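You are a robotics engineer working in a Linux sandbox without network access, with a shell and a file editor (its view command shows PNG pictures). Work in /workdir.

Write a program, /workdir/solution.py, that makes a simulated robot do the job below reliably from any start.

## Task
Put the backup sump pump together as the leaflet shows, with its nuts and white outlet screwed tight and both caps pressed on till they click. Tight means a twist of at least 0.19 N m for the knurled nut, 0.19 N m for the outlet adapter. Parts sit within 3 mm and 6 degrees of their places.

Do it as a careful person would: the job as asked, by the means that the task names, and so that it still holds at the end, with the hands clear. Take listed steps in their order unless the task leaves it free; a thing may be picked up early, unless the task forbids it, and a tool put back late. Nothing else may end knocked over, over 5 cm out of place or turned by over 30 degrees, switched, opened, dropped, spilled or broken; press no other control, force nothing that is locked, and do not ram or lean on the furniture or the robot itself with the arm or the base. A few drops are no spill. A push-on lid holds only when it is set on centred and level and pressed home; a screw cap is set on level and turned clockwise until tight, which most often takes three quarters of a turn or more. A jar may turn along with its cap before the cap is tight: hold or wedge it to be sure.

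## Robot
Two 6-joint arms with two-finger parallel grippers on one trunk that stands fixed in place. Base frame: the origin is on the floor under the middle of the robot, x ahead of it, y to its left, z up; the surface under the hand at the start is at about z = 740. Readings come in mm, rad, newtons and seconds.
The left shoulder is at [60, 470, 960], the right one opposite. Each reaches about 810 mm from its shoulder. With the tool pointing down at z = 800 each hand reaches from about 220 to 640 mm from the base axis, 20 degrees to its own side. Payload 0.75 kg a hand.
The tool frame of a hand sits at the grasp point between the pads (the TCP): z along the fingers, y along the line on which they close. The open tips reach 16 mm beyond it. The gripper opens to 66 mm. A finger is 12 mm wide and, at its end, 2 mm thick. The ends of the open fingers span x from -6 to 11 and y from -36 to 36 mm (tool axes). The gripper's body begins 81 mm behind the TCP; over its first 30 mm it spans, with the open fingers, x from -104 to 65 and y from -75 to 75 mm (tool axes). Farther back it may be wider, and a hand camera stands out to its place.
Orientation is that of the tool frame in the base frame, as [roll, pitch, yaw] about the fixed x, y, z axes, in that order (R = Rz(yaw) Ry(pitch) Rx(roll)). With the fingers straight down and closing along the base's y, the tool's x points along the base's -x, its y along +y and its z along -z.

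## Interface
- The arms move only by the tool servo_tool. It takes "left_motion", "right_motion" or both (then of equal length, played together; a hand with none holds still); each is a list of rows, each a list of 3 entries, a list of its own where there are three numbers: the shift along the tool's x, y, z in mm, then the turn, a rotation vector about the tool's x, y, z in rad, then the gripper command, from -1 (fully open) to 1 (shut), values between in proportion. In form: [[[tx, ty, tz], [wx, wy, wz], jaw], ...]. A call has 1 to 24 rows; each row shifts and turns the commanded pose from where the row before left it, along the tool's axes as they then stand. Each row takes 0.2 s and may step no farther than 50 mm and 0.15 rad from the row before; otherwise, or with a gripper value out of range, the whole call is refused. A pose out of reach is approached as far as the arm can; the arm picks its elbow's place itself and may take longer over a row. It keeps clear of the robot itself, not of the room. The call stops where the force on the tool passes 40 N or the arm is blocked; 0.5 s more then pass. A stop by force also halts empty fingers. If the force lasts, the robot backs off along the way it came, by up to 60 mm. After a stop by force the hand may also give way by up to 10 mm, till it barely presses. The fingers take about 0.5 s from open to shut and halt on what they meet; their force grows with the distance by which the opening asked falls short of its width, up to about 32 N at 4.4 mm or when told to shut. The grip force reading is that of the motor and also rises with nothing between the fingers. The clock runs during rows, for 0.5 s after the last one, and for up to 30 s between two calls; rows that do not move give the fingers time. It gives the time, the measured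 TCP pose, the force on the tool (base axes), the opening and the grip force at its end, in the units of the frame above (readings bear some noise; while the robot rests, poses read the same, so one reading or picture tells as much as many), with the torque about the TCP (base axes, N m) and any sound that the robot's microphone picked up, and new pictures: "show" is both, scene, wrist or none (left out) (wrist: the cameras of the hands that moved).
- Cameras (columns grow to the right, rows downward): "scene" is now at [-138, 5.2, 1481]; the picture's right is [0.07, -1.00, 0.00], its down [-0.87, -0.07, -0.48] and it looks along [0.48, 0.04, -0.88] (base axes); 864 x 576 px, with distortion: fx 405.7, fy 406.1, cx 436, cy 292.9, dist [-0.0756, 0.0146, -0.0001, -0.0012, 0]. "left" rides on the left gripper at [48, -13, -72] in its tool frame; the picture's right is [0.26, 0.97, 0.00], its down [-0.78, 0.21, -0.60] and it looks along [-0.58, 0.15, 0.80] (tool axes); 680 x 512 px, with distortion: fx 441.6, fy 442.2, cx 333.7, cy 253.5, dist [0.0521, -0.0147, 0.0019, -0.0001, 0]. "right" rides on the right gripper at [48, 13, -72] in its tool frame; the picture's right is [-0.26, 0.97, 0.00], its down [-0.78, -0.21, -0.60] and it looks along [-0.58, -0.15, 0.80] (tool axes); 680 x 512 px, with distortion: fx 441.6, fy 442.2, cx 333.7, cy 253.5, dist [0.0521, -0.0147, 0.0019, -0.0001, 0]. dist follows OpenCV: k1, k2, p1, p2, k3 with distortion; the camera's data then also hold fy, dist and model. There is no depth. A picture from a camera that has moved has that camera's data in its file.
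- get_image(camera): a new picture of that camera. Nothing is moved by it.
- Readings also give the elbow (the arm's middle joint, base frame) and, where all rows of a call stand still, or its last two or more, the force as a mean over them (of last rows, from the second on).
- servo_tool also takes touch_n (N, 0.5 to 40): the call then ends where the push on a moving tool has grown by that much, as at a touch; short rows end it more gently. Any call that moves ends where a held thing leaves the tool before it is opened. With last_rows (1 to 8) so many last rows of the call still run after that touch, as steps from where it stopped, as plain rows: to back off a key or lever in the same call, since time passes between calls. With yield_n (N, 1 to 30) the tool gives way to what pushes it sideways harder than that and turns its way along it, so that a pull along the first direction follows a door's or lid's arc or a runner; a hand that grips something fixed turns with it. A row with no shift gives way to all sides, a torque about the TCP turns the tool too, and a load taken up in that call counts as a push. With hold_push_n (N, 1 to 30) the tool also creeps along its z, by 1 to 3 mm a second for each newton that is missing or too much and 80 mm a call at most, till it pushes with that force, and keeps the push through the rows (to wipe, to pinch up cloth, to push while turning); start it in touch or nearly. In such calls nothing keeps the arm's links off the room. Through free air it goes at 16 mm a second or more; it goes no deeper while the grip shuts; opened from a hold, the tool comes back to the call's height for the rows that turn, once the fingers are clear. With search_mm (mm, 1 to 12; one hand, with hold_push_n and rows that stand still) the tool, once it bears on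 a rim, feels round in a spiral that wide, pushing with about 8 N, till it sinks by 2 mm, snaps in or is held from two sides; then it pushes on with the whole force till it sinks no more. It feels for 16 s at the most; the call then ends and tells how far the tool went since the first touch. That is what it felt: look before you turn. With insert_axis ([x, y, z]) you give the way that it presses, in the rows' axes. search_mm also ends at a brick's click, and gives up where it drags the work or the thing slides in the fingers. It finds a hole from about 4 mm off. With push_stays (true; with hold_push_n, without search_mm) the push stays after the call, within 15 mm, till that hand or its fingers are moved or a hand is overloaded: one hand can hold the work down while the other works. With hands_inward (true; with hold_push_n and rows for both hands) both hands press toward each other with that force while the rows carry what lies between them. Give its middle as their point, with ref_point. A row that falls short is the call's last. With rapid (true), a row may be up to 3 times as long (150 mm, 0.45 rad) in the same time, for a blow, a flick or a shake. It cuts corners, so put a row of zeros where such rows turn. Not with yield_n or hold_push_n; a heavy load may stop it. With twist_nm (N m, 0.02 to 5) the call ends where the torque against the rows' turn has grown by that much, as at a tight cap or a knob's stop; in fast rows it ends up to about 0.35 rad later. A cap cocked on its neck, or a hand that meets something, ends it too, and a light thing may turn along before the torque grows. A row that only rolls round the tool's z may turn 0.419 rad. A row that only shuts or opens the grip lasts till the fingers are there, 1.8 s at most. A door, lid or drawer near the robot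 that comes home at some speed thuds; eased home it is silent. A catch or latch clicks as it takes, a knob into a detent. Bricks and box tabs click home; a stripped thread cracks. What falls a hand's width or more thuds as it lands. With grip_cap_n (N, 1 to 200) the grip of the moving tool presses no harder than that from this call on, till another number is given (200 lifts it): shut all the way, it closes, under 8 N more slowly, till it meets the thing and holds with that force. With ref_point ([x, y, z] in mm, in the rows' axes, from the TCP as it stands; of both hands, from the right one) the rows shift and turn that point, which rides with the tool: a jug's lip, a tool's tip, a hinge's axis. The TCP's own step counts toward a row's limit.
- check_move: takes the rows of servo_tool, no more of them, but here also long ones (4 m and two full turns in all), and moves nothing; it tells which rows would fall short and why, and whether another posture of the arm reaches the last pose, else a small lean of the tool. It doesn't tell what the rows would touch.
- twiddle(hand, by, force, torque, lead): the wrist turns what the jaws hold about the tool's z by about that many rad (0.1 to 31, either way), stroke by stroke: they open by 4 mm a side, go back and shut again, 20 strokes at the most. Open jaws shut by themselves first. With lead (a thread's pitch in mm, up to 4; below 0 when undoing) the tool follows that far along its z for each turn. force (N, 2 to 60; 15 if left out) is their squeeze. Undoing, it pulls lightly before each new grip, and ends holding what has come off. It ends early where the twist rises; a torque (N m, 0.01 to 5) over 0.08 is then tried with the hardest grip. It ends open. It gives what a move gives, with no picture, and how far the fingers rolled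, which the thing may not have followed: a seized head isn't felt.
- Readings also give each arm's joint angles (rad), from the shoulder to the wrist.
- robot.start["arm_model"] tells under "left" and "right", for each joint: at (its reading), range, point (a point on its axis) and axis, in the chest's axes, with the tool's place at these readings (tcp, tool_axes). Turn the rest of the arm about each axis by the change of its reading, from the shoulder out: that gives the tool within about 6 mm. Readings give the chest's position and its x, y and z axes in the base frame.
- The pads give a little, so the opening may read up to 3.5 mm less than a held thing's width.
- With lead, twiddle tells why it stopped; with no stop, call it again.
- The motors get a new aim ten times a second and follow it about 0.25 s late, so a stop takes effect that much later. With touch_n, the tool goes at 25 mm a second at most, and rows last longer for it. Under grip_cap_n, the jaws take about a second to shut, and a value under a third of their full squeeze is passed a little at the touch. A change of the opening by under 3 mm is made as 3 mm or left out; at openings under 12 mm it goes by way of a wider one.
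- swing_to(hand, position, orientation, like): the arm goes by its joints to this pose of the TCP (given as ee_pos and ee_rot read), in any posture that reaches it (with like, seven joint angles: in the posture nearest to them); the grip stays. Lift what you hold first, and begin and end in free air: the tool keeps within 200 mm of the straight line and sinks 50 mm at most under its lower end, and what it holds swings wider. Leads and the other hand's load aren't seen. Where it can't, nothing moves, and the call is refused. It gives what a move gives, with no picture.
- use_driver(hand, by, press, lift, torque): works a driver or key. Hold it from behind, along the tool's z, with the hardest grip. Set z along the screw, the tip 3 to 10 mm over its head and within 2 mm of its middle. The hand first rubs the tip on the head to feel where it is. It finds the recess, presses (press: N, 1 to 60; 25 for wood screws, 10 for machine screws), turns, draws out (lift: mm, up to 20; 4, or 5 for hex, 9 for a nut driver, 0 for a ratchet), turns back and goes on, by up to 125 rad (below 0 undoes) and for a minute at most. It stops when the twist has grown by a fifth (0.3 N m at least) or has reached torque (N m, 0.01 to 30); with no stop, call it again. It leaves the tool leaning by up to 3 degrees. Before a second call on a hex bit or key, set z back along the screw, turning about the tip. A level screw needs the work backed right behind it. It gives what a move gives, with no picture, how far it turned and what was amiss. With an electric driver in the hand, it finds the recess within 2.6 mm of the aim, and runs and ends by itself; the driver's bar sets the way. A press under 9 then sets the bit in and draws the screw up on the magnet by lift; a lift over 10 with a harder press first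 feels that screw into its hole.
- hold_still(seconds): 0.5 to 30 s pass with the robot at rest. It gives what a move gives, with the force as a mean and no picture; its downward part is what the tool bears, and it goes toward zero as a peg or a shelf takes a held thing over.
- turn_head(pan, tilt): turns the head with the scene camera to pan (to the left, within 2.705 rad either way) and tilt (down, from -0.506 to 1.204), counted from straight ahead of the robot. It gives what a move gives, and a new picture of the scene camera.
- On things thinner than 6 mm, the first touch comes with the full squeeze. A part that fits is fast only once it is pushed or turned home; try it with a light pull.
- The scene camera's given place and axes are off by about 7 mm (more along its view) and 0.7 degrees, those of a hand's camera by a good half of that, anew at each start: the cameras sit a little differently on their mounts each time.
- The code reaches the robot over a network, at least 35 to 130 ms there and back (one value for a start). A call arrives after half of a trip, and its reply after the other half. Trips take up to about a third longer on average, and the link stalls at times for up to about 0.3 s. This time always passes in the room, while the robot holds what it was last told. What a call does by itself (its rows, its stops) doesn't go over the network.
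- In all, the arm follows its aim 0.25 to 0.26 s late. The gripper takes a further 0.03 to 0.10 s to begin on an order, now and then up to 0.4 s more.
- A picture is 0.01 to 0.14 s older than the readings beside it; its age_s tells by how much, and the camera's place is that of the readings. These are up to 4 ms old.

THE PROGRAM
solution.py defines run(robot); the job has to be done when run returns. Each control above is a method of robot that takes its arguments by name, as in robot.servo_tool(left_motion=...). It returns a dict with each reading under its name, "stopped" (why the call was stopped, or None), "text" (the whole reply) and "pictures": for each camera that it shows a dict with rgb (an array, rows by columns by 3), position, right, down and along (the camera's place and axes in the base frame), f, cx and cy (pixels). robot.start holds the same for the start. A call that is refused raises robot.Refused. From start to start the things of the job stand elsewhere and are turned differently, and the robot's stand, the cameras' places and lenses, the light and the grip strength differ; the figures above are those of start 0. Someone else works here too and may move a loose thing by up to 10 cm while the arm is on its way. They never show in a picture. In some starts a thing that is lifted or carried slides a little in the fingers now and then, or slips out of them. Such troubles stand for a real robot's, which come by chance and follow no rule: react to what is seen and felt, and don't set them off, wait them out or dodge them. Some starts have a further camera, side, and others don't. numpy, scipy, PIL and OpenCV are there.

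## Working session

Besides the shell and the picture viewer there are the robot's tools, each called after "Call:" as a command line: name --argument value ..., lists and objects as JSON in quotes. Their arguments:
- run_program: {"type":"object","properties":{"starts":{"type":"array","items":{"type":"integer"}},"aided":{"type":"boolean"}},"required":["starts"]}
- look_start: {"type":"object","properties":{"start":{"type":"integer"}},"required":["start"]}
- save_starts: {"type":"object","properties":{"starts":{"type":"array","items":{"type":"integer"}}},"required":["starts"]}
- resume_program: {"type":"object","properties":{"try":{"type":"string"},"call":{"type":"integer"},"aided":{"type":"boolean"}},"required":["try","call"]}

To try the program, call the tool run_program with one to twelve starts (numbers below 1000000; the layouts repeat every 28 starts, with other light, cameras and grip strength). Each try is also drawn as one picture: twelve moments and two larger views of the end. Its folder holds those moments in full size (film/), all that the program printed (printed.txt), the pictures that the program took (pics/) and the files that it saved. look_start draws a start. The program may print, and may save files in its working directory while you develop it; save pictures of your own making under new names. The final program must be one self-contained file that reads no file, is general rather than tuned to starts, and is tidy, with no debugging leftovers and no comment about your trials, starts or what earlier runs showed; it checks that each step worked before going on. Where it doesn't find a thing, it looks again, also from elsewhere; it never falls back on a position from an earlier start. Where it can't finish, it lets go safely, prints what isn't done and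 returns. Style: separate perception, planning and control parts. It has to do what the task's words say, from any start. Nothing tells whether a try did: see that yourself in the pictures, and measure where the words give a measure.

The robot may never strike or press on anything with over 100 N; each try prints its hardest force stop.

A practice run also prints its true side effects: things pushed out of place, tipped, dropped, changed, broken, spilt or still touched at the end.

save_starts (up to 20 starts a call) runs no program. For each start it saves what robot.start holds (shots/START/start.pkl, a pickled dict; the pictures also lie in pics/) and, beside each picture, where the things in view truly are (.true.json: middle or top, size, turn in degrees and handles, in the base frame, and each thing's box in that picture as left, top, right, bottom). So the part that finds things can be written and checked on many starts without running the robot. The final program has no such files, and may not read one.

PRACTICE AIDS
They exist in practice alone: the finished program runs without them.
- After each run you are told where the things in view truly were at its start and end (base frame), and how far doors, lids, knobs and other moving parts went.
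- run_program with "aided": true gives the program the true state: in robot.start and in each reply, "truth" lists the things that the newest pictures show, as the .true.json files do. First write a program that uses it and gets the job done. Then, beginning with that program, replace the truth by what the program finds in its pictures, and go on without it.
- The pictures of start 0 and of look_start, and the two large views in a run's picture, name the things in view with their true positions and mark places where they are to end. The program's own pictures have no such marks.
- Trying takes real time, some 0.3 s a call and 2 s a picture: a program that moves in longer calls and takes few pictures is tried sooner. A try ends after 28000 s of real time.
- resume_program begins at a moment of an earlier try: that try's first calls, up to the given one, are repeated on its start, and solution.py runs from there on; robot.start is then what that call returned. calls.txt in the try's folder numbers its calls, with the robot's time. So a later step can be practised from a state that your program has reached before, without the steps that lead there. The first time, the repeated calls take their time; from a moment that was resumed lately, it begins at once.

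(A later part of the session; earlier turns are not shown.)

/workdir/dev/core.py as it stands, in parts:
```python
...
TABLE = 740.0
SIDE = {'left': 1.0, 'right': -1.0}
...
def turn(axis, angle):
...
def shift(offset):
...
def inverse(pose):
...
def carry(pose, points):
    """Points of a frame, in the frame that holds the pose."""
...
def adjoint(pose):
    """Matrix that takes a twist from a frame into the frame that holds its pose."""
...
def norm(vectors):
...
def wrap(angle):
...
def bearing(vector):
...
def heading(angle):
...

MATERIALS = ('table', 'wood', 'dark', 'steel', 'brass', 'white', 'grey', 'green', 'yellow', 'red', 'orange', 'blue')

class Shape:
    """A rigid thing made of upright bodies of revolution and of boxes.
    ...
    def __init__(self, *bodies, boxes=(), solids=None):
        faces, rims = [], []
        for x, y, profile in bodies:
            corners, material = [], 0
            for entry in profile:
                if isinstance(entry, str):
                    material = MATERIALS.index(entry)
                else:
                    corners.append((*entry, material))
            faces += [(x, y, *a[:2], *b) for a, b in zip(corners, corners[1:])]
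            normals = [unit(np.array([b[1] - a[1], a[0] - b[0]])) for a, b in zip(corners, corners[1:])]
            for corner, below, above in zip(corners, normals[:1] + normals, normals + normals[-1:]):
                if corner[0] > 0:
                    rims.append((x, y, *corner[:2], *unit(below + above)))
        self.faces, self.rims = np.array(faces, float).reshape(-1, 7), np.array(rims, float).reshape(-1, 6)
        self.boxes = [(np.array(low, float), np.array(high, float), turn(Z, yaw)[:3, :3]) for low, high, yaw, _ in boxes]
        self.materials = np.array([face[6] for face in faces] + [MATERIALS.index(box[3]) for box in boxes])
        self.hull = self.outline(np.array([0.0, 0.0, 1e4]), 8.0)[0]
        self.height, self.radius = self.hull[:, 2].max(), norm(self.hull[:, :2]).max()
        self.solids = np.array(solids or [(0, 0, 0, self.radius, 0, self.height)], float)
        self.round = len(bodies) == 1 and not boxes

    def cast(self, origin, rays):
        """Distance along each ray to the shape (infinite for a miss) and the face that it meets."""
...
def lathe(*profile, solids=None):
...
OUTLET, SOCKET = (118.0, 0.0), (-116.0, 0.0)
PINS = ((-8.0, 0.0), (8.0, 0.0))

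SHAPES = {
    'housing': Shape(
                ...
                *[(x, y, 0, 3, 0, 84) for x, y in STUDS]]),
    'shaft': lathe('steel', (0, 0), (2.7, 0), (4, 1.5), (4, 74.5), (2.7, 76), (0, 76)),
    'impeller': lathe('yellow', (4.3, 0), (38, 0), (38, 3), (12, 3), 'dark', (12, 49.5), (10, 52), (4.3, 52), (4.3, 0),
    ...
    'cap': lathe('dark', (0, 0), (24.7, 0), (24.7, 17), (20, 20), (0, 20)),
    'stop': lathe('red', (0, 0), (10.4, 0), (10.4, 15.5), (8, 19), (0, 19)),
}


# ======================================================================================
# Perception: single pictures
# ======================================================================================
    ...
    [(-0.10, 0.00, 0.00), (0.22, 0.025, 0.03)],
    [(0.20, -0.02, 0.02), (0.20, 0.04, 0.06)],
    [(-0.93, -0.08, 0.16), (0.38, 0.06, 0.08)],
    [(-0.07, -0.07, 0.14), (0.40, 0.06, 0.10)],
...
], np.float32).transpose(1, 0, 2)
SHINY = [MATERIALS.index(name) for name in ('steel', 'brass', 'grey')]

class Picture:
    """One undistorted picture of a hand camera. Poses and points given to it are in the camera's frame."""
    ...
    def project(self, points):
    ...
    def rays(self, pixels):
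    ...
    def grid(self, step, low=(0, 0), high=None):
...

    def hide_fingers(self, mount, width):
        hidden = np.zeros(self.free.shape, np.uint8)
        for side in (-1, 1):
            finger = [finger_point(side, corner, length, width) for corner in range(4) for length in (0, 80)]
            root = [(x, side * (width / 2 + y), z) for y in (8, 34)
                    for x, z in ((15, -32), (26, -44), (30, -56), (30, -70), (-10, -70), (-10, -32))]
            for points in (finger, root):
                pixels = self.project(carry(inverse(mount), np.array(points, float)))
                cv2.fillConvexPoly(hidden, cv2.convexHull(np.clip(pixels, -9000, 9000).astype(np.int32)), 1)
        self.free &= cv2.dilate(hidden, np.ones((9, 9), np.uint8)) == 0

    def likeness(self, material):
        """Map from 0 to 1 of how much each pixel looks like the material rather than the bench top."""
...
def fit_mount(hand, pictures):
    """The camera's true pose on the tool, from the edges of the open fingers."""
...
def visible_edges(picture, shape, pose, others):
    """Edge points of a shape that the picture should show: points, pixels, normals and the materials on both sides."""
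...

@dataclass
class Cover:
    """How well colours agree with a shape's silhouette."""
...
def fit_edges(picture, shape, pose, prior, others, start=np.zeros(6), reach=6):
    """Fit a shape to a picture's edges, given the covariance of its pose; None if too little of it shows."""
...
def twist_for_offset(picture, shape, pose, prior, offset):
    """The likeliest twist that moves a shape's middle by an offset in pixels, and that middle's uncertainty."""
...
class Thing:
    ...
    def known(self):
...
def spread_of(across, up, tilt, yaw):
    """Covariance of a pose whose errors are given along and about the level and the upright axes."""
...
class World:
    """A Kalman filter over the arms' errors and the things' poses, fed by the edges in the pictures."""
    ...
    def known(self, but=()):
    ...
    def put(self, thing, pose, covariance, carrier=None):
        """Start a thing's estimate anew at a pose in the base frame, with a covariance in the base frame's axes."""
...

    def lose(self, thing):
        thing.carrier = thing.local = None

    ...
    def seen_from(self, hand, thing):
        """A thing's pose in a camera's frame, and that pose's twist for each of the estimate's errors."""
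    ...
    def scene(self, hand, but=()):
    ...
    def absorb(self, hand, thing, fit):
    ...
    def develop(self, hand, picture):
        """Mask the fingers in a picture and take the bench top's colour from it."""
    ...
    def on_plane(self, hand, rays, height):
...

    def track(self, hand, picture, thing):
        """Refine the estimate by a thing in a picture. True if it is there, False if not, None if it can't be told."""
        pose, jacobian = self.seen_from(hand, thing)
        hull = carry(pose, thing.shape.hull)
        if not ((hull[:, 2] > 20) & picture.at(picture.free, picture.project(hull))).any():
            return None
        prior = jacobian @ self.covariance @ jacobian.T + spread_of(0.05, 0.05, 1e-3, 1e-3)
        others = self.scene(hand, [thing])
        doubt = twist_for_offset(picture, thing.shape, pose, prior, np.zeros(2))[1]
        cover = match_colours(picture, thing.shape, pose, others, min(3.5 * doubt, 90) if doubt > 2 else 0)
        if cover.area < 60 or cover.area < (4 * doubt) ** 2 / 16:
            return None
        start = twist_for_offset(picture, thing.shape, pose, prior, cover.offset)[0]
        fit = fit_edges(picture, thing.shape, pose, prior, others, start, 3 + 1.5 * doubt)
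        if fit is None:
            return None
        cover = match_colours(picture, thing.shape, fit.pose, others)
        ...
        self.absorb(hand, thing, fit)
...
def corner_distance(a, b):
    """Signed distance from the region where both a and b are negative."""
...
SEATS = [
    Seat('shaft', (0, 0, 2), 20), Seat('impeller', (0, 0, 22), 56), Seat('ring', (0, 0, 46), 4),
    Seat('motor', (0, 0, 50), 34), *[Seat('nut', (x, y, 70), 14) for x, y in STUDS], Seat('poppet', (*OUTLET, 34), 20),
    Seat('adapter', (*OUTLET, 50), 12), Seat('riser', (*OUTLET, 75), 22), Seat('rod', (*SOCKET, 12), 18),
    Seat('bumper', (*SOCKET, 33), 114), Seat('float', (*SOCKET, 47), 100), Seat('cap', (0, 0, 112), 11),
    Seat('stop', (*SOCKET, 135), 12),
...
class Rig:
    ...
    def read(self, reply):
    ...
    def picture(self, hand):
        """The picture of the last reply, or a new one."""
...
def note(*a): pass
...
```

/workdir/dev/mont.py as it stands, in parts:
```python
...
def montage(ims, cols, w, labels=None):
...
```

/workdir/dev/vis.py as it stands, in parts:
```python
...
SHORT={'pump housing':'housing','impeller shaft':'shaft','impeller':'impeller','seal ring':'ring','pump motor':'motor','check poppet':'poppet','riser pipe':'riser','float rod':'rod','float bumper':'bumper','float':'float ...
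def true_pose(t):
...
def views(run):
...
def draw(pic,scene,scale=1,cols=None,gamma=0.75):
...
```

View /workdir/view/a.png

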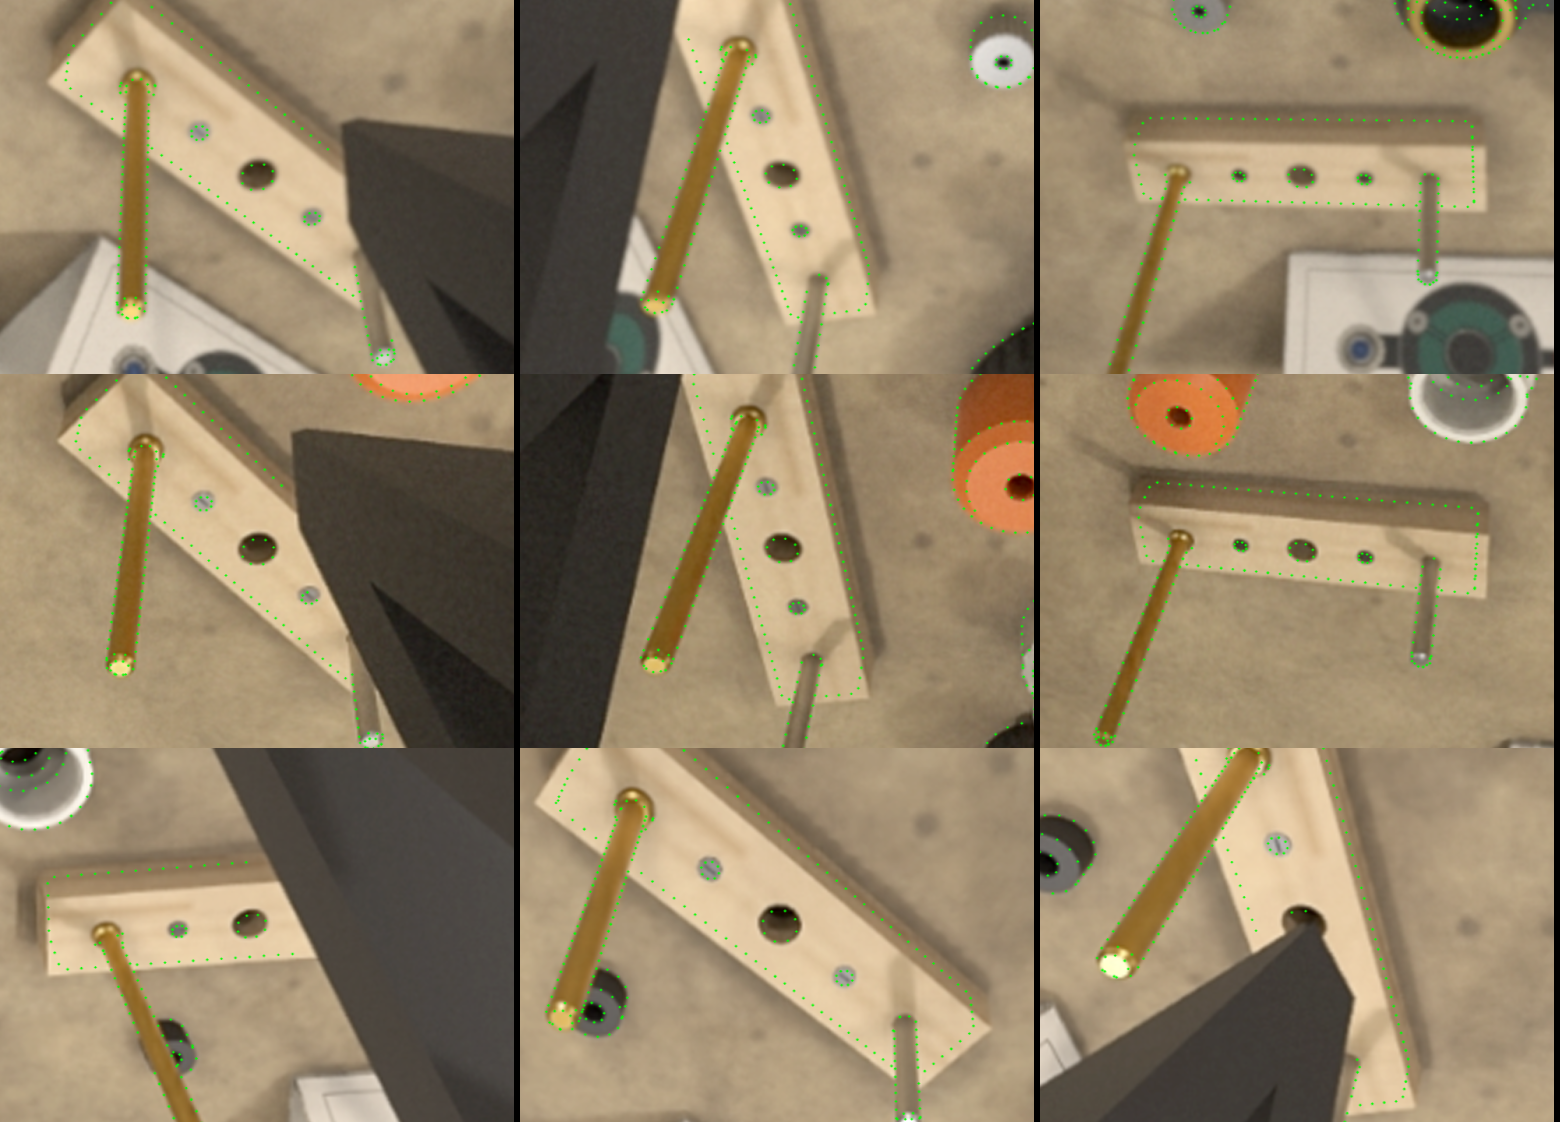

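```bash
cd /workdir/dev; python - <<'EOF'
s=open('src/20_parts.py').read()
s=s.replace("""MATERIALS = ('table', 'wood', 'dark', 'steel', 'brass', 'white', 'grey', 'green', 'yellow', 'red', 'orange', 'blue')""",
"""MATERIALS = ('table', 'wood', 'mirror', 'dark', 'steel', 'brass', 'white', 'grey', 'green', 'yellow', 'red', 'orange',
             'blue')""")
s=s.replace("'shaft': lathe('steel',","'shaft': lathe('mirror',")
s=s.replace("""        self.round = len(bodies) == 1 and not boxes
""","""        self.round = len(bodies) == 1 and not boxes
        self.colourful = not {'wood', 'mirror'} & {MATERIALS[material] for material in self.materials}
""")
s=s.replace("""    'stop': lathe('red', (0, 0), (10.4, 0), (10.4, 15.5), (8, 19), (0, 19)),
""","""    'stop': lathe('red', (0, 0), (10.4, 0), (10.4, 15.5), (8, 19), (0, 19)),
    'rack': Shape(
        (0, 0, ['dark', (7, 22.05), (0, 22.05)]),
        boxes=[((-85, -20, 21.5), (85, 20, 22), 0, 'wood'), ((-85, -20, 0), (85, 20, 21.5), 0, 'table')],
        solids=[(x, 0, 0, 23, 0, 22) for x in np.linspace(-70, 70, 7)]),
""")
s=s.replace("PINS = ((-8.0, 0.0), (8.0, 0.0))\n","PINS = ((-8.0, 0.0), (8.0, 0.0))\nIN_RACK = {'shaft': (60.0, 0.0, 4.0), 'rod': (-60.0, 0.0, 4.0)}\n")
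open('src/20_parts.py','w').write(s)

s=open('src/30_vision.py').read()
s=s.replace("""    [(0.20, -0.02, 0.02), (0.20, 0.04, 0.06)],
""","""    [(0.28, 0.00, 0.01), (0.12, 0.025, 0.03)],
    [(-0.30, 0.00, 0.02), (0.30, 0.04, 0.06)],
""").replace("for name in ('steel', 'brass', 'grey')]","for name in ('mirror', 'steel', 'brass', 'grey')]")
s=s.replace('''@dataclass
class Fit:''','''def match_edges(picture, shape, pose, others, reach=0.0):
    """Slide a shape's edges by up to reach pixels to where the brightness changes most across them."""
    points, pixels, normals, _, _ = visible_edges(picture, shape, pose, others)
    if len(points) < 8:
        return Cover()
    offsets = picture.grid(1.5, (-reach, -reach), (reach + 0.5, reach + 0.5)).reshape(-1, 2)
    moved = pixels + offsets[:, None]
    change = np.abs(picture.at(picture.tone[..., 0], moved + 1.5 * normals) - picture.at(picture.tone[..., 0], moved - 1.5 * normals))
    score = (picture.at(picture.free, moved) * change / (change + 0.06)).mean(1)
    best = (score - 0.1 * (norm(offsets) / (reach + 1)) ** 2).argmax()
    share = picture.at(picture.free, picture.project(carry(pose, shape.hull)) + offsets[best]).mean()
    return Cover(score[best], offsets[best], 20.0 * len(points), share, 1.0)


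@dataclass
class Fit:''')
s=s.replace('''    def hide_fingers(self, mount, width):''','''    def mark(self, layer, points, margin):
        """Set a layer to 1 within the outline of the points and a margin round it."""
        if (points[:, 2] > 1).all():
            outline = cv2.convexHull(np.clip(self.project(points), -9000, 9000).astype(np.int32))
            cv2.fillConvexPoly(layer, outline, 1)
            cv2.polylines(layer, [outline], True, 1, 2 * margin)

    def hide_fingers(self, mount, width):''')
s=s.replace('''                pixels = self.project(carry(inverse(mount), np.array(points, float)))
                cv2.fillConvexPoly(hidden, cv2.convexHull(np.clip(pixels, -9000, 9000).astype(np.int32)), 1)
        self.free &= cv2.dilate(hidden, np.ones((9, 9), np.uint8)) == 0
''','''                self.mark(hidden, carry(inverse(mount), np.array(points, float)), 4)
        self.free &= hidden == 0
''').replace('''        if (points[:, 2] > 1).all():
            outline = cv2.convexHull(np.clip(self.project(points), -9000, 9000).astype(np.int32))
''','''        if points[:, 2].mean() > 10:
            outline = cv2.convexHull(np.clip(self.project(points), -9000, 9000).astype(np.int32))
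''')
open('src/30_vision.py','w').write(s)

s=open('src/40_world.py').read()
a=s.index("    def track(self")
s=s[:a]+'''    def shown_area(self, hand, picture, thing):
        """Roughly how many pixels of a thing the picture should show."""
        hull = carry(inverse(self.arms[hand].camera()) @ thing.pose, thing.shape.hull)
        pixels = picture.project(hull)
        shown = (hull[:, 2] > 20) & picture.at(picture.free, pixels)
        return cv2.contourArea(cv2.convexHull(pixels[shown].astype(np.float32))) * shown.mean() if shown.any() else 0.0

    def measure(self, hand, picture, thing, reach=None):
        """Fit a thing to a picture, searching as far as it may be off; None if too little of it shows."""
        pose, jacobian = self.seen_from(hand, thing)
        prior = jacobian @ self.covariance @ jacobian.T + spread_of(0.05, 0.05, 1e-3, 1e-3)
        others, match = self.scene(hand, [thing]), match_colours if thing.shape.colourful else match_edges
        doubt = reach / 3.5 if reach else twist_for_offset(picture, thing.shape, pose, prior, np.zeros(2))[1]
        cover = match(picture, thing.shape, pose, others, min(3.5 * doubt, 90) if doubt > 1.5 else 0)
        if cover.area < max(60, doubt ** 2):
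            return None
        start = twist_for_offset(picture, thing.shape, pose, prior, cover.offset)[0]
        fit = fit_edges(picture, thing.shape, pose, prior, others, start, 3 + 1.5 * doubt)
        return fit and (fit, match(picture, thing.shape, fit.pose, others))

    def track(self, hand, picture, thing):
        """Refine the estimate by a thing in a picture. True if it is there, False if not, None if it can't be told."""
        measured = self.measure(hand, picture, thing)
        if measured is None:
            return None
        fit, cover = measured
        note('       ', thing.name, 'q%.2f c%.2f s%.0f n%d sh%.2f' % (fit.quality, cover.score, fit.surprise, fit.count, cover.share))
        if fit.quality < 0.58 or cover.score < 0.35 or fit.surprise > 30:
            return False if cover.share > 0.6 and fit.count > 15 else None
        self.absorb(hand, thing, fit)
        return True

    def state(self):
        return (self.covariance.copy(), [arm.errors.copy() for arm in self.arms.values()],
                [thing.local for thing in self.things])

    def restore(self, state):
        self.covariance = state[0].copy()
        for arm, errors in zip(self.arms.values(), state[1]):
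            arm.errors = errors.copy()
        for thing, local in zip(self.things, state[2]):
            thing.local = local

    def observe(self, hand, picture, wanted=None, most=7):
        """Refine the estimate by the wanted things and the largest others in a picture. Returns those that were seen.

        If many then disagree, the thing that was fitted first may have misled, and is tried last instead.
        """
        areas = {thing: self.shown_area(hand, picture, thing) * (1 if thing.shape.colourful else 0.1) for thing in self.known()}
        order = sorted((thing for thing in areas if areas[thing] > 5), key=areas.get, reverse=True)
        order = [thing for rank, thing in enumerate(order) if wanted is None or rank < most or thing in wanted]
        before, tries = self.state(), []
        for _ in range(3):
            self.restore(before)
            verdicts = {thing: self.track(hand, picture, thing) for thing in order}
            seen, missed = ([thing for thing in order if verdicts[thing] is value] for value in (True, False))
            tries.append((len(seen) - len(missed), self.state(), seen, missed))
            if not seen or len(missed) < max(2, len(seen) / 2):
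                break
            order.append(order.pop(order.index(seen[0])))
        _, state, seen, missed = max(tries, key=lambda attempt: attempt[0])
        self.restore(state)
        for thing in seen + missed:
            thing.misses = thing.misses + 1 if thing in missed else 0
        return seen
'''
open('src/40_world.py','w').write(s)
EOF
cat > src/45_bench.py <<'EOF'


# ======================================================================================
# Perception: finding things and the free bench top
# ======================================================================================

def circle(radius, height, count=8):
    return radius * heading(np.arange(count) * 2 * np.pi / count) + (0, 0, height)


def unexplained(world, hand, picture):
    """Map of the pixels that show neither the fingers nor a known thing."""
    taken = np.zeros(picture.free.shape, np.uint8)
    for shape, pose in world.scene(hand):
        picture.mark(taken, carry(pose, shape.hull), 2)
    return picture.free & (taken == 0)


def likely_places(world, hand, picture, shape, level):
    """Places at this level where the picture has the colour of an upright shape, with bench top round it."""
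    _, _, inner, outer, low, high = shape.solids[0]
    body = np.vstack([circle((inner + outer) / 2 if inner else 0.6 * outer, z, 6) for z in np.linspace(low, high, 7)[1::2]])
    around = circle(1.1 * outer + 7, 0, 12)
    colour = picture.likeness(shape.materials[0]) * unexplained(world, hand, picture)
    pixels = picture.grid(3 if outer < 15 else 6).reshape(-1, 2)
    pixels = pixels[picture.at(cv2.blur(colour, (121, 121) if inner else (7, 7)), pixels) > (0.02 if inner else 0.25)]
    places = world.on_plane(hand, picture.rays(pixels), level + high / 2) - (0, 0, high / 2)
    places = places[norm(places - world.arms[hand].camera()[:3, 3]) < 750]

    def mean(layer, points):
        return picture.at(layer, picture.project(carry(inverse(world.arms[hand].camera()), places[:, None] + points))).mean(1)

    score = mean(colour, body) * (1 - mean(colour, around)) * np.minimum(1, mean(picture.likeness(0), around) / 0.35)
    best = []
    while len(best) < 3 and len(score) and score.max() > 0.3:
        best.append(places[score.argmax()])
        score = score * (norm(places - best[-1]) > outer + 15)
    return best


def likely_yaws(picture, shape, pose):
    """Turns about its axis that bring a shape's side bodies onto their colours, best first."""
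    sides = [face for face in shape.faces if norm(face[:2]) > 30 and face[2] == face[4] and face[5] > face[3]]
    points = np.vstack([circle(0.7 * r, (z0 + z1) / 2) + (x, y, 0) for x, y, r, z0, _, z1, _ in sides])
    weights = np.repeat([face[2] for face in sides], 8)
    yaws = np.radians(np.arange(0, 360, 2.0))
    score = picture.at(picture.likeness(shape.materials[0]), picture.project(carry(pose @ turn(Z, yaws), points))) @ weights
    score = ndimage.gaussian_filter1d(score, 1.5, mode='wrap')
    peaks = np.flatnonzero(score == ndimage.maximum_filter1d(score, 41, mode='wrap'))
    return yaws[peaks[np.argsort(-score[peaks])][:2]]


def turn_motor_by_pins(world, hand, picture, motor):
    """Of the three turns that fit the motor's lugs, adopt the one that has its pins where the picture shows them."""
    poses = inverse(world.arms[hand].camera()) @ motor.pose @ turn(Z, np.radians([0, 120, 240]))
    pixels = picture.project(carry(poses, np.vstack([circle(1.5, 72) + (x, y, 0) for x, y in PINS])))
    brass = 1 - picture.at(picture.likeness(MATERIALS.index('dark')), pixels).mean(1)
    if picture.at(picture.free, pixels).all() and brass.max() > max(0.6, brass[0] + 0.2):
        world.spin(motor, turn(Z, np.radians(120 * brass.argmax())))


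def adopt(world, hand, picture, thing, poses, covariance, reach):
    """Try a thing at each of these poses and keep the one that the picture bears out best, if any."""
    trials = []
    for pose in poses:
        world.put(thing, pose, covariance)
        fit, cover = world.measure(hand, picture, thing, reach) or (None, None)
        if fit:
            note('      ?', thing.name, pose[:3, 3], 'q%.2f c%.2f s%.0f n%d sh%.2f b%.2f' % (fit.quality, cover.score, fit.surprise, fit.count, cover.share, cover.on_bench))
        if fit and fit.quality > 0.7 and cover.score > 0.5 and cover.share > 0.75 and cover.on_bench > 0.3 and fit.surprise < 25:
            trials.append((fit.quality + cover.score, pose, fit))
    if not trials:
        world.lose(thing)
        return False
    _, pose, fit = max(trials, key=lambda trial: trial[0])
    world.put(thing, pose, covariance)
    world.absorb(hand, thing, fit)
    return True


def find_standing(world, hand, picture, thing):
    """Look for a part that stands on the bench; the ring may lie on its rest or half off it."""
    level, up, tilt = {'ring': (TABLE + 9, 5.0, 0.15), 'rod': (TABLE + 4, 1.0, 0.015)}.get(thing.name, (TABLE, 0.3, 0.003))
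    camera = world.arms[hand].camera()
    for place in likely_places(world, hand, picture, thing.shape, level):
        poses, reach = [shift(place)], 4 + 0.1 * thing.shape.radius * picture.lens[0, 0] / norm(place - camera[:3, 3])
        if not thing.shape.round:
            poses = shift(place) @ turn(Z, likely_yaws(picture, thing.shape, inverse(camera) @ shift(place)))
        if adopt(world, hand, picture, thing, poses, spread_of(80, up, tilt, 0.01 if thing.shape.round else 0.3), reach):
            return True
    return False


def find_rack(world, hand, picture):
    """Look round the rod for the rack that it stands in. The shaft, which is hard to see, stands at the other end."""
    rack, shaft, foot = world['rack'], world['shaft'], np.r_[world['rod'].place[:2], TABLE]
    poses = shift(foot) @ turn(Z, np.radians(np.arange(0, 360, 2.0))) @ shift((-IN_RACK['rod'][0], 0, 0))
    top = np.array([(x, y, 22) for x in range(-40, 81, 10) for y in (-15, 15)], float)
    brightness = [picture.at(picture.tone[..., 0], picture.project(carry(inverse(world.arms[hand].camera()) @ poses, points)))
                  for points in (top, top * (1, 1.7, 1))]
    score = np.clip(brightness[0] - brightness[1], 0, 0.3).mean(1) + 0.2 * np.exp(-((brightness[0] - picture.bench[0] - 0.3) / 0.15) ** 2).mean(1)
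    if adopt(world, hand, picture, rack, poses[[score.argmax()]], spread_of(10, 0.3, 0.003, 0.1), 6) and not shaft.known:
        world.put(shaft, rack.pose @ shift(IN_RACK['shaft']), spread_of(0.6, 0.6, 0.015, 0.01), rack)


def find_missing(world, hand, picture):
    """Look for all things that have no known place, large ones first. Returns those that were found."""
    missing, failed = [thing for thing in world.things if not thing.known], {'rack', 'shaft'}
    for thing in sorted(missing, key=lambda thing: -thing.shape.radius):
        if thing.name not in failed and not find_standing(world, hand, picture, thing):
            failed.add(thing.name)
    if world['rod'].known and not world['rack'].known:
        find_rack(world, hand, picture)
    return [thing for thing in missing if thing.known]


class Bench:
    """A map of the bench top from above. What hides it behind or beside the working area is taken as tall."""
    CELL, LOW, HIGH, TALL = 6.0, np.array([150.0, -780.0]), np.array([930.0, 840.0]), TABLE + 300

    def __init__(self):
        cells = np.stack(np.meshgrid(*map(np.arange, self.LOW, self.HIGH, [self.CELL] * 2), indexing='ij'), -1)
        self.points = np.concatenate([cells, np.full(cells.shape[:2] + (1,), TABLE)], -1)
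        self.views, self.votes = np.zeros((2, *cells.shape[:2]))
        self.room = self.margin = np.zeros(cells.shape[:2])

    def add(self, world, hand, picture):
        placed = carry(inverse(world.arms[hand].camera()), self.points)
        pixels = picture.project(placed)
        shown = (placed[..., 2] > 50) & (norm(placed) < 800) & picture.at(unexplained(world, hand, picture), pixels)
        tone = picture.at(picture.tone, pixels) - picture.bench
        self.views += shown
        self.votes += shown & (norm(tone[..., 1:]) < 0.06) & (np.abs(tone[..., 0] + 0.15) < 0.65)

    def update(self):
        top = ndimage.binary_closing(ndimage.binary_opening(self.votes > 0.4 * self.views), iterations=3)
        regions = ndimage.label(top)[0]
        top = regions == np.bincount(regions[top], minlength=1).argmax()
        whole = ndimage.binary_fill_holes(top)
        middle = int(-self.LOW[1] / self.CELL)
        outward = np.hstack([np.maximum.accumulate(whole[:, middle - 1::-1], 1)[:, ::-1], np.maximum.accumulate(whole[:, middle:], 1)])
        tall = ndimage.binary_opening((self.views > 0) & ~whole & (np.maximum.accumulate(whole, 0) | outward), iterations=2)
        self.top, self.tall = top, tall  # dev
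        self.margin = ndimage.distance_transform_edt(whole) * self.CELL
        self.room = (ndimage.distance_transform_edt(~tall) - ndimage.distance_transform_edt(tall)) * self.CELL

    def at(self, layer, points):
        index = np.clip(np.rint((points[..., :2] - self.LOW) / self.CELL), 0, np.array(layer.shape) - 1).astype(int)
        return layer[index[..., 0], index[..., 1]]

    def from_furniture(self, points):
        return corner_distance(self.at(self.room, points), points[..., 2] - self.TALL)
EOF
python - <<'EOF'
s=open('/workdir/dev/src/40_world.py').read()
s=s.replace('''    def lose(self, thing):''','''    def spin(self, thing, rotation):
        """Take a thing as turned in its own frame."""
        axes = np.eye(self.size)
        axes[thing.slot, thing.slot] = adjoint(inverse(rotation))
        thing.local, self.covariance = thing.local @ rotation, axes @ self.covariance @ axes.T

    def lose(self, thing):''')
open('/workdir/dev/src/40_world.py','w').write(s)
EOF
python build.py; cat > t12.py <<'EOF'
from vis import *
import core
if len(sys.argv)==2: core.note=lambda *a:print(*a) if '?' in a[0] else 0
maps=[]
for s in map(int,sys.argv[1:]):
    V=views(f'015_start{s}');T=[t for t in true_things(s) if t['name'] in SHORT];V=V[:7]+V[9:]
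    w=World(['housing','rack']+[x.name for x in SEATS]);t0=time.time();B=Bench();pics=[Picture(v[3]) for v in V]
    for h in SIDE: w.arms[h].mount=fit_mount(h,[p for v,p in zip(V,pics) if v[0]==h][:4])
    ims=[]
    for (h,q,wd,p),pic in zip(V,pics):
        w.moved(h,q,wd);w.develop(h,pic);seen=w.observe(h,pic);lost=[t for t in w.known() if t.misses>=2]
        for t in lost: w.lose(t)
        new=find_missing(w,h,pic)
        if w['motor'] in seen+new: turn_motor_by_pins(w,h,pic,w['motor'])
        if len(sys.argv)==2: print(h,'seen',*[t.name for t in seen],'new',*[t.name for t in new],'miss',*[t.name for t in w.known() if t.misses]);ims.append(draw(pic,w.scene(h)))
        if lost: print('  lost',[t.name for t in lost])
    for (h,q,wd,p),pic in zip(V,pics): w.moved(h,q,wd);B.add(w,h,pic)
    B.update();o=[];E=[]
    for th in w.things:
        if not th.known: o.append('!!'+th.name);continue
        if th.name=='rack': continue
        M=min((true_pose(t) for t in T if SHORT[t['name']]==th.name),key=lambda M:norm(M[:3,3]-th.place));e=th.place-M[:3,3];E.append(e)
        if norm(e)>12: o.append(f'{th.name}{e}')
        if not th.shape.round: o.append('%s yaw %.0f'%(th.name,np.degrees(wrap(bearing(th.pose[:3,0])-bearing(M[:3,0])))))
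    print(s,round(time.time()-t0,1),np.median(E,0),np.abs(E-np.median(E,0)).max(0),*o)
    im=np.zeros(B.top.shape+(3,),np.uint8);im[B.views>0]=70;im[B.top]=(120,200,200);im[B.tall]=(0,0,200)
    for t in T: cv2.circle(im,tuple(((np.array(t['centre'][:2])-B.LOW)/B.CELL)[::-1].astype(int)),2,(255,0,0),-1)
    maps.append(cv2.resize(im[::-1,::-1],None,fx=2,fy=2,interpolation=0))
    if ims: cv2.imwrite('../view/c0.png',montage(ims,4,420))
cv2.imwrite('../view/a.png',np.vstack([np.hstack((maps+[0*maps[0]]*2)[i:i+3]) for i in range(0,len(maps),3)]))
EOF
OMP_NUM_THREADS=1 OPENBLAS_NUM_THREADS=1 python t12.py 1 | cut -c1-150
```

```text
      ? housing [709.1  232.54 740.  ] q0.27 c0.67 s2 n118 sh0.32 b1.00
      ? housing [709.1  232.54 740.  ] q0.25 c0.68 s1 n108 sh0.38 b1.00
      ? housing [234.47 670.66 740.  ] q0.10 c0.39 s5 n321 sh0.66 b0.88
      ? housing [234.47 670.66 740.  ] q0.10 c0.37 s2 n273 sh0.66 b0.81
      ? housing [550.08 318.75 740.  ] q0.14 c0.15 s8 n363 sh0.74 b0.95
      ? housing [550.08 318.75 740.  ] q0.14 c0.17 s14 n351 sh0.76 b0.97
      ? motor [552.59 323.21 740.  ] q0.55 c0.80 s1 n244 sh0.93 b0.87
      ? motor [552.59 323.21 740.  ] q0.19 c0.62 s3 n258 sh0.99 b0.75
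      ? motor [722.78 230.   740.  ] q0.28 c0.46 s5 n84 sh0.69 b0.86
      ? motor [722.78 230.   740.  ] q0.26 c0.46 s2 n89 sh0.67 b0.85
      ? motor [211.48 665.01 740.  ] q0.07 c0.46 s5 n183 sh0.66 b0.81
      ? motor [211.48 665.01 740.  ] q0.11 c0.49 s5 n179 sh0.69 b0.84
      ? ring [380.14 372.15 749.  ] q0.79 c0.98 s0 n203 sh0.92 b0.99
      ? impeller [487.93 492.46 740.  ] q0.75 c0.76 s1 n105 sh1.00 b0.98
      ? adapter [228.07 547.34 740.  ] q0.06 c0.39 s0 n105 sh0.85 b0.49
      ? adapter [606.18 279.26 740.  ] q0.22 c0.35 s0 n98 sh1.00 b0.54
      ? adapter [210.29 671.35 740.  ] q0.10 c0.49 s0 n85 sh0.74 b0.54
      ? cap [607.76 278.55 740.  ] q0.42 c0.64 s0 n57 sh1.00 b0.51
      ? cap [229.44 538.34 740.  ] q0.08 c0.45 s0 n57 sh0.85 b0.51
      ? cap [434.68 790.02 740.  ] q0.27 c0.58 s0 n28 sh0.62 b0.70
      ? riser [668.1  255.83 740.  ] q0.17 c0.37 s0 n60 sh1.00 b0.52
      ? riser [236.49 496.93 740.  ] q0.08 c0.45 s0 n73 sh0.80 b0.46
      ? riser [242.1 443.7 740. ] q0.23 c0.38 s0 n78 sh0.59 b0.48
      ? nut [302.07 216.75 740.  ] q0.33 c0.70 s0 n33 sh1.00 b1.00
      ? nut [240.49 439.4  740.  ] q0.29 c0.43 s0 n28 sh0.91 b0.55
      ? nut [674.13 254.31 740.  ] q0.36 c0.49 s0 n28 sh1.00 b0.74
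      ? bumper [303.89 218.2  740.  ] q0.35 c0.66 s0 n29 sh1.00 b0.89
      ? bumper [243.26 410.92 740.  ] q0.25 c0.39 s0 n35 sh0.82 b0.55
      ? bumper [245.8  384.98 740.  ] q0.10 c0.41 s0 n29 sh0.65 b0.51
      ? stop [726.79 226.09 740.  ] q0.49 c0.18 s0 n19 sh1.00 b0.41
      ? rod [651.33 259.14 744.  ] q0.30 c0.21 s0 n46 sh0.73 b0.59
left seen new impeller ring miss
      ? housing [809.83 820.56 740.  ] q0.20 c0.45 s0 n216 sh0.66 b0.64
      ? housing [809.83 820.56 740.  ] q0.20 c0.43 s4 n233 sh0.76 b0.60
      ? housing [513.67 814.25 740.  ] q0.36 c0.88 s0 n84 sh0.27 b0.94
      ? housing [513.67 814.25 740.  ] q0.42 c0.97 s0 n76 sh0.33 b1.00
      ? housing [993.85 483.62 740.  ] q0.24 c0.36 s4 n232 sh0.79 b0.41
      ? housing [993.85 483.62 740.  ] q0.17 c0.39 s2 n237 sh0.65 b0.56
      ? motor [531.68 804.88 740.  ] q0.23 c0.64 s0 n85 sh0.59 b0.97
      ? motor [531.68 804.88 740.  ] q0.28 c0.65 s0 n83 sh0.58 b0.99
      ? motor [789.63 808.92 740.  ] q0.11 c0.48 s0 n155 sh0.78 b0.56
      ? motor [789.63 808.92 740.  ] q0.11 c0.47 s0 n162 sh0.81 b0.53
      ? motor [989.37 479.02 740.  ] q0.11 c0.44 s0 n163 sh0.90 b0.62
      ? motor [989.37 479.02 740.  ] q0.11 c0.44 s0 n163 sh0.90 b0.62
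      ? adapter [772.15 492.47 740.  ] q0.07 c0.50 s0 n104 sh1.00 b1.00
      ? adapter [761.8 785.7 740. ] q0.03 c0.47 s0 n38 sh0.82 b0.51
      ? adapter [761.55 237.6  740.  ] q0.10 c0.58 s0 n56 sh0.57 b0.72
      ? cap [768.81 497.6  740.  ] q0.97 c0.94 s0 n63 sh1.00 b1.00
      ? riser [742.5  769.46 740.  ] q0.13 c0.40 s0 n30 sh0.89 b0.49
      ? riser [929.48 496.55 740.  ] q0.07 c0.35 s0 n46 sh1.00 b0.54
      ? riser [929.26 454.99 740.  ] q0.07 c0.34 s0 n51 sh1.00 b0.57
      ? nut [752.22 242.93 740.  ] q0.12 c0.34 s0 n33 sh1.00 b0.34
      ? nut [747.27 779.89 740.  ] q0.32 c0.46 s0 n22 sh0.87 b0.54
      ? nut [821.51 245.26 740.  ] q0.17 c0.45 s0 n23 sh0.82 b0.52
      ? bumper [744.54 776.52 740.  ] q0.36 c0.47 s0 n23 sh0.95 b0.56
      ? bumper [494.08 777.15 740.  ] q0.24 c0.50 s0 n23 sh0.88 b0.58
      ? bumper [964.8  440.74 740.  ] q0.20 c0.48 s0 n26 sh1.00 b0.61
      ? rod [931.97 722.35 744.  ] q0.23 c0.21 s0 n53 sh1.00 b0.59
      ? rod [890.85 723.65 744.  ] q0.22 c0.20 s0 n54 sh1.00 b0.73
      ? rod [954.44 736.41 744.  ] q0.31 c0.23 s0 n51 sh1.00 b0.58
left seen impeller new cap miss
      ? housing [998.36 386.74 740.  ] q0.31 c0.78 s0 n73 sh0.41 b0.90
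      ? housing [998.36 386.74 740.  ] q0.31 c0.84 s0 n70 sh0.44 b0.95
      ? housing [465.29  88.57 740.  ] q0.18 c0.55 s0 n190 sh0.56 b1.00
      ? housing [465.29  88.57 740.  ] q0.23 c0.56 s0 n207 sh0.57 b1.00
      ? housing [736.15 199.69 740.  ] q0.21 c0.49 s1 n399 sh0.86 b0.67
      ? housing [736.15 199.69 740.  ] q0.22 c0.50 s0 n459 sh0.93 b0.66
      ? motor [573.74 280.06 740.  ] q0.12 c0.58 s1 n280 sh0.81 b0.79
      ? motor [573.74 280.06 740.  ] q0.22 c0.57 s16 n274 sh0.80 b0.75
      ? motor [464.67  66.68 740.  ] q0.16 c0.60 s0 n140 sh0.72 b0.86
      ? motor [464.67  66.68 740.  ] q0.20 c0.65 s0 n129 sh0.68 b0.87
      ? motor [1001.12  381.35  740.  ] q0.22 c0.60 s0 n124 sh0.89 b0.81
      ? motor [1001.12  381.35  740.  ] q0.17 c0.61 s0 n121 sh0.88 b0.82
      ? adapter [679.52 232.28 740.  ] q0.16 c0.45 s0 n118 sh1.00 b0.63
      ? adapter [579.45 268.98 740.  ] q0.22 c0.47 s0 n139 sh1.00 b0.38
      ? adapter [485.02 143.79 740.  ] q0.06 c0.40 s0 n149 sh1.00 b0.68
      ? riser [934.05 394.4  740.  ] q0.04 c0.37 s0 n48 sh1.00 b0.53
      ? riser [912.24 355.86 740.  ] q0.08 c0.37 s0 n42 sh0.97 b0.62
      ? riser [ 679.72 -118.99  740.  ] q0.20 c0.42 s0 n47 sh1.00 b0.47
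      ? poppet [880.31   2.09 740.  ] q0.26 c0.23 s0 n32 sh1.00 b0.22
      ? nut [483.03 157.49 740.  ] q0.47 c0.54 s0 n36 sh1.00 b0.55
      ? nut [672.37 241.37 740.  ] q0.31 c0.39 s0 n35 sh1.00 b0.67
      ? nut [957.94 338.16 740.  ] q0.40 c0.49 s0 n20 sh0.79 b0.53
      ? bumper [489.1  159.84 740.  ] q0.39 c0.47 s0 n38 sh1.00 b0.44
      ? bumper [964.49 435.24 740.  ] q0.32 c0.50 s0 n19 sh0.86 b0.74
      ? bumper [960.17 338.08 740.  ] q0.47 c0.54 s0 n20 sh0.89 b0.54
      ? stop [624.95  92.31 740.  ] q0.96 c0.92 s0 n27 sh1.00 b0.91
      ? rod [660.87 241.19 744.  ] q0.26 c0.21 s1 n82 sh1.00 b0.53
left seen cap new stop miss
      ? housing [211.53 -92.44 740.  ] q0.19 c0.42 s1 n227 sh0.83 b0.38
      ? housing [211.53 -92.44 740.  ] q0.22 c0.43 s0 n189 sh0.65 b0.39
      ? housing [471.46  66.   740.  ] q0.82 c0.96 s1 n460 sh1.00 b0.96
      ? housing [471.46  66.   740.  ] q0.51 c0.77 s1 n465 sh1.00 b0.89
      ? motor [557.25 303.74 740.  ] q0.56 c0.80 s1 n348 sh0.98 b0.83
      ? motor [557.25 303.74 740.  ] q0.59 c0.78 s1 n344 sh0.98 b0.83
      ? motor [222.64 -68.06 740.  ] q0.10 c0.40 s0 n178 sh0.91 b0.32
      ? motor [222.64 -68.06 740.  ] q0.13 c0.41 s0 n181 sh0.89 b0.31
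      ? motor [ 705.28 -156.5   740.  ] q0.29 c0.55 s1 n43 sh0.30 b0.75
      ? motor [ 705.28 -156.5   740.  ] q0.31 c0.54 s0 n50 sh0.29 b0.75
      ? adapter [ 393.79 -236.88  740.  ] q0.43 c0.67 s0 n19 sh0.57 b1.00
      ? adapter [693.46 233.   740.  ] q0.17 c0.54 s0 n105 sh0.88 b0.69
      ? adapter [235.02 277.31 740.  ] q0.17 c0.58 s0 n46 sh0.50 b0.69
      ? float [315.61   8.11 740.  ] q0.97 c0.94 s1 n74 sh1.00 b0.92
      ? riser [255.54  44.09 740.  ] q0.20 c0.42 s0 n32 sh0.82 b0.53
      ? riser [267.95  73.34 740.  ] q0.09 c0.42 s0 n35 sh0.83 b0.64
      ? riser [658.45 -34.8  740.  ] q0.14 c0.39 s0 n30 sh0.83 b0.68
      ? poppet [ 453.19 -226.16  740.  ] q0.49 c0.69 s0 n23 sh0.84 b0.74
      ? nut [246.2   45.13 740.  ] q0.19 c0.40 s0 n21 sh0.69 b0.51
      ? nut [306.12 111.76 740.  ] q0.21 c0.40 s0 n34 sh1.00 b0.85
      ? nut [675.29 -78.21 740.  ] q0.35 c0.56 s0 n23 sh0.97 b0.53
      ? bumper [308.43 110.81 740.  ] q0.47 c0.63 s0 n30 sh1.00 b0.94
      ? bumper [245.08  43.36 740.  ] q0.25 c0.43 s0 n20 sh0.79 b0.49
      ? bumper [246.31 349.1  740.  ] q0.25 c0.40 s0 n18 sh0.59 b0.42
      ? rod [659.49 251.69 744.  ] q0.35 c0.23 s2 n57 sh0.51 b0.58
left seen ring stop new housing float miss
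      ? motor [565.76 285.62 740.  ] q0.77 c0.95 s0 n161 sh0.75 b1.00
      ? motor [565.76 285.62 740.  ] q0.73 c0.94 s0 n159 sh0.75 b1.00
      ? motor [ 735.27 -106.42  740.  ] q0.22 c0.58 s0 n87 sh0.66 b0.61
      ? motor [ 735.27 -106.42  740.  ] q0.23 c0.56 s0 n86 sh0.67 b0.60
      ? motor [724.6   78.01 740.  ] q0.13 c0.50 s0 n187 sh0.97 b0.42
      ? motor [724.6   78.01 740.  ] q0.17 c0.53 s0 n204 sh1.00 b0.50
      ? adapter [236.87 389.98 740.  ] q0.22 c0.55 s0 n79 sh0.74 b0.57
      ? adapter [ 684.87 -119.98  740.  ] q0.15 c0.66 s0 n49 sh0.77 b0.39
      ? adapter [236.95 321.4  740.  ] q0.12 c0.50 s0 n77 sh0.64 b0.54
      ? riser [242.62 235.96 740.  ] q0.63 c0.66 s1 n56 sh0.67 b0.69
      ? riser [242.46 363.43 740.  ] q0.46 c0.67 s1 n63 sh0.92 b0.68
      ? riser [240.37 269.28 740.  ] q0.48 c0.58 s1 n61 sh0.76 b0.60
      ? nut [313.96 121.1  740.  ] q0.40 c0.76 s0 n35 sh1.00 b0.99
      ? nut [300.02 230.99 740.  ] q0.88 c0.83 s0 n34 sh1.00 b1.00
      ? nut [313.93 121.13 740.  ] q0.40 c0.76 s0 n35 sh1.00 b0.99
      ? nut [244.28 151.79 740.  ] q0.17 c0.44 s0 n29 sh0.83 b0.67
      ? nut [244.05 185.02 740.  ] q0.33 c0.44 s0 n21 sh0.89 b0.69
      ? bumper [314.27 118.8  740.  ] q0.73 c0.86 s0 n38 sh1.00 b0.92
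      ? rod [646.67 219.23 744.  ] q0.30 c0.19 s1 n60 sh0.99 b0.34
      ? rod [649.84 122.19 744.  ] q0.15 c0.17 s0 n47 sh0.91 b0.36
left seen housing ring float stop impeller new nut bumper miss
      ? motor [219.62  21.03 740.  ] q0.09 c0.43 s0 n272 sh0.80 b0.42
      ? motor [219.62  21.03 740.  ] q0.10 c0.42 s0 n272 sh0.79 b0.41
      ? motor [ 220.73 -112.8   740.  ] q0.09 c0.45 s0 n238 sh0.82 b0.52
      ? motor [ 220.73 -112.8   740.  ] q0.07 c0.44 s0 n237 sh0.81 b0.52
      ? motor [ 203.49 -181.34  740.  ] q0.13 c0.42 s0 n249 sh0.95 b0.36
      ? motor [ 203.49 -181.34  740.  ] q0.15 c0.41 s0 n241 sh0.94 b0.35
      ? adapter [ 402.21 -237.56  740.  ] q0.25 c0.56 s0 n95 sh1.00 b0.81
      ? adapter [ 686.11 -148.39  740.  ] q0.29 c0.71 s0 n56 sh0.75 b0.88
      ? adapter [ 510.65 -324.3   740.  ] q0.93 c0.98 s0 n41 sh0.73 b1.00
      ? riser [ 431.84 -501.22  740.  ] q0.05 c0.35 s0 n37 sh1.00 b0.57
      ? riser [ 396.4  -504.44  740.  ] q0.00 c0.34 s0 n37 sh1.00 b0.72
      ? riser [ 398.63 -229.55  740.  ] q0.85 c0.99 s0 n55 sh1.00 b1.00
      ? poppet [ 457.92 -209.35  740.  ] q0.82 c0.93 s0 n38 sh1.00 b0.88
      ? nut [ 443.86 -149.1   740.  ] q0.28 c0.66 s0 n29 sh0.99 b1.00
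      ? nut [ 506.68 -305.25  740.  ] q0.59 c0.43 s0 n22 sh0.95 b0.63
      ? nut [ 676.37 -108.16  740.  ] q0.18 c0.43 s0 n22 sh0.81 b0.79
      ? rod [ 560.69 -116.69  744.  ] q0.09 c0.27 s0 n35 sh0.49 b0.92
      ? rod [ 335.12 -492.81  744.  ] q0.18 c0.18 s0 n44 sh0.89 b0.34
left seen housing float new poppet riser miss
      ? motor [702.86 106.04 740.  ] q0.15 c0.42 s0 n174 sh0.84 b0.55
      ? motor [702.86 106.04 740.  ] q0.17 c0.48 s0 n159 sh0.78 b0.54
      ? motor [ 729.17 -101.47  740.  ] q0.20 c0.49 s0 n261 sh1.00 b0.53
      ? motor [ 729.17 -101.47  740.  ] q0.17 c0.50 s0 n256 sh1.00 b0.53
      ? motor [ 889.72 -219.7   740.  ] q0.19 c0.41 s0 n154 sh1.00 b0.45
      ? motor [ 889.72 -219.7   740.  ] q0.18 c0.41 s0 n158 sh1.00 b0.43
      ? adapter [ 513.4  -324.04  740.  ] q0.94 c0.99 s0 n83 sh1.00 b1.00
      ? nut [ 509.13 -196.46  740.  ] q0.24 c0.62 s0 n33 sh1.00 b1.00
      ? nut [669.7  226.77 740.  ] q0.15 c0.43 s0 n26 sh0.97 b0.49
      ? nut [ 676.87 -165.12  740.  ] q0.35 c0.43 s0 n31 sh1.00 b0.69
      ? rod [ 594.58 -209.42  744.  ] q0.82 c0.84 s1 n43 sh0.72 b1.00
      ? rod [ 609.82 -226.48  744.  ] q0.71 c0.87 s0 n40 sh0.72 b0.99
      ? rod [ 563.79 -176.72  744.  ] q0.35 c0.48 s0 n54 sh0.82 b0.97
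left seen housing poppet stop new adapter miss
      ? motor [1001.12 -412.6   740.  ] q0.30 c0.69 s0 n57 sh0.59 b0.91
      ? motor [1001.12 -412.6   740.  ] q0.15 c0.64 s0 n66 sh0.64 b0.96
      ? motor [724.68 -43.86 740.  ] q0.25 c0.49 s1 n215 sh1.00 b0.36
      ? motor [724.68 -43.86 740.  ] q0.24 c0.50 s0 n222 sh1.00 b0.37
      ? motor [ 992.08 -185.23  740.  ] q0.12 c0.48 s0 n122 sh0.87 b0.53
      ? motor [ 992.08 -185.23  740.  ] q0.10 c0.48 s0 n125 sh0.88 b0.53
      ? nut [ 444.17 -137.14  740.  ] q0.92 c0.79 s0 n26 sh0.70 b1.00
      ? nut [ 505.55 -186.9   740.  ] q0.77 c0.76 s0 n35 sh1.00 b0.99
      ? nut [ 444.38 -136.97  740.  ] q0.92 c0.79 s0 n26 sh0.70 b1.00
      ? nut [ 687.82 -161.09  740.  ] q0.35 c0.49 s0 n34 sh1.00 b0.45
      ? nut [ 680.14 -121.62  740.  ] q0.26 c0.44 s0 n35 sh1.00 b0.39
      ? rod [ 593.89 -219.92  744.  ] q0.85 c0.78 s3 n89 sh1.00 b0.83
      ? rack [ 598.03 -156.38  740.  ] q0.99 c0.81 s1 n163 sh0.77 b1.00
right seen housing new rack shaft nut rod miss
      ? motor [220.9  201.12 740.  ] q0.18 c0.47 s0 n74 sh0.61 b0.55
      ? motor [220.9  201.12 740.  ] q0.08 c0.43 s0 n73 sh0.62 b0.49
      ? motor [703.4  124.68 740.  ] q0.13 c0.44 s0 n94 sh0.63 b0.45
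      ? motor [703.4  124.68 740.  ] q0.11 c0.45 s0 n87 sh0.63 b0.46
      ? motor [686.66  -8.98 740.  ] q0.09 c0.31 s0 n166 sh0.87 b0.49
      ? motor [686.66  -8.98 740.  ] q0.13 c0.30 s0 n167 sh0.87 b0.48
      ? nut [ 443.74 -134.3   740.  ] q0.24 c0.61 s0 n34 sh1.00 b0.99
      ? nut [ 251.92 -283.06  740.  ] q0.26 c0.45 s0 n19 sh0.84 b0.48
      ? nut [252.22  46.4  740.  ] q0.16 c0.38 s0 n19 sh0.78 b0.43
right seen housing adapter riser float rod poppet rack nut stop bumper nut shaft new miss
      ? motor [738.97 -79.31 740.  ] q0.19 c0.48 s0 n194 sh1.00 b0.23
      ? motor [738.97 -79.31 740.  ] q0.21 c0.49 s0 n204 sh1.00 b0.28
      ? motor [727.73  47.21 740.  ] q0.10 c0.41 s0 n215 sh0.97 b0.37
      ? motor [727.73  47.21 740.  ] q0.06 c0.41 s0 n209 sh0.97 b0.36
      ? motor [ 865.07 -149.53  740.  ] q0.08 c0.40 s0 n82 sh0.64 b0.39
      ? motor [ 865.07 -149.53  740.  ] q0.07 c0.39 s0 n84 sh0.64 b0.39
      ? nut [ 449.38 -144.1   740.  ] q0.83 c0.75 s0 n36 sh1.00 b1.00
right seen housing float riser adapter rod poppet rack nut shaft new nut miss
      ? motor [536.36 298.3  740.  ] q0.82 c0.93 s1 n151 sh0.79 b1.00
      ? motor [536.36 298.3  740.  ] q0.71 c0.94 s1 n155 sh0.80 b1.00
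right seen housing float ring impeller stop bumper nut new motor miss
right seen housing motor rack stop shaft new miss
1 14.2 [ 7.8  -0.76 -0.01] [1.85 2.54 3.01] housing yaw -0 motor yaw 1
```

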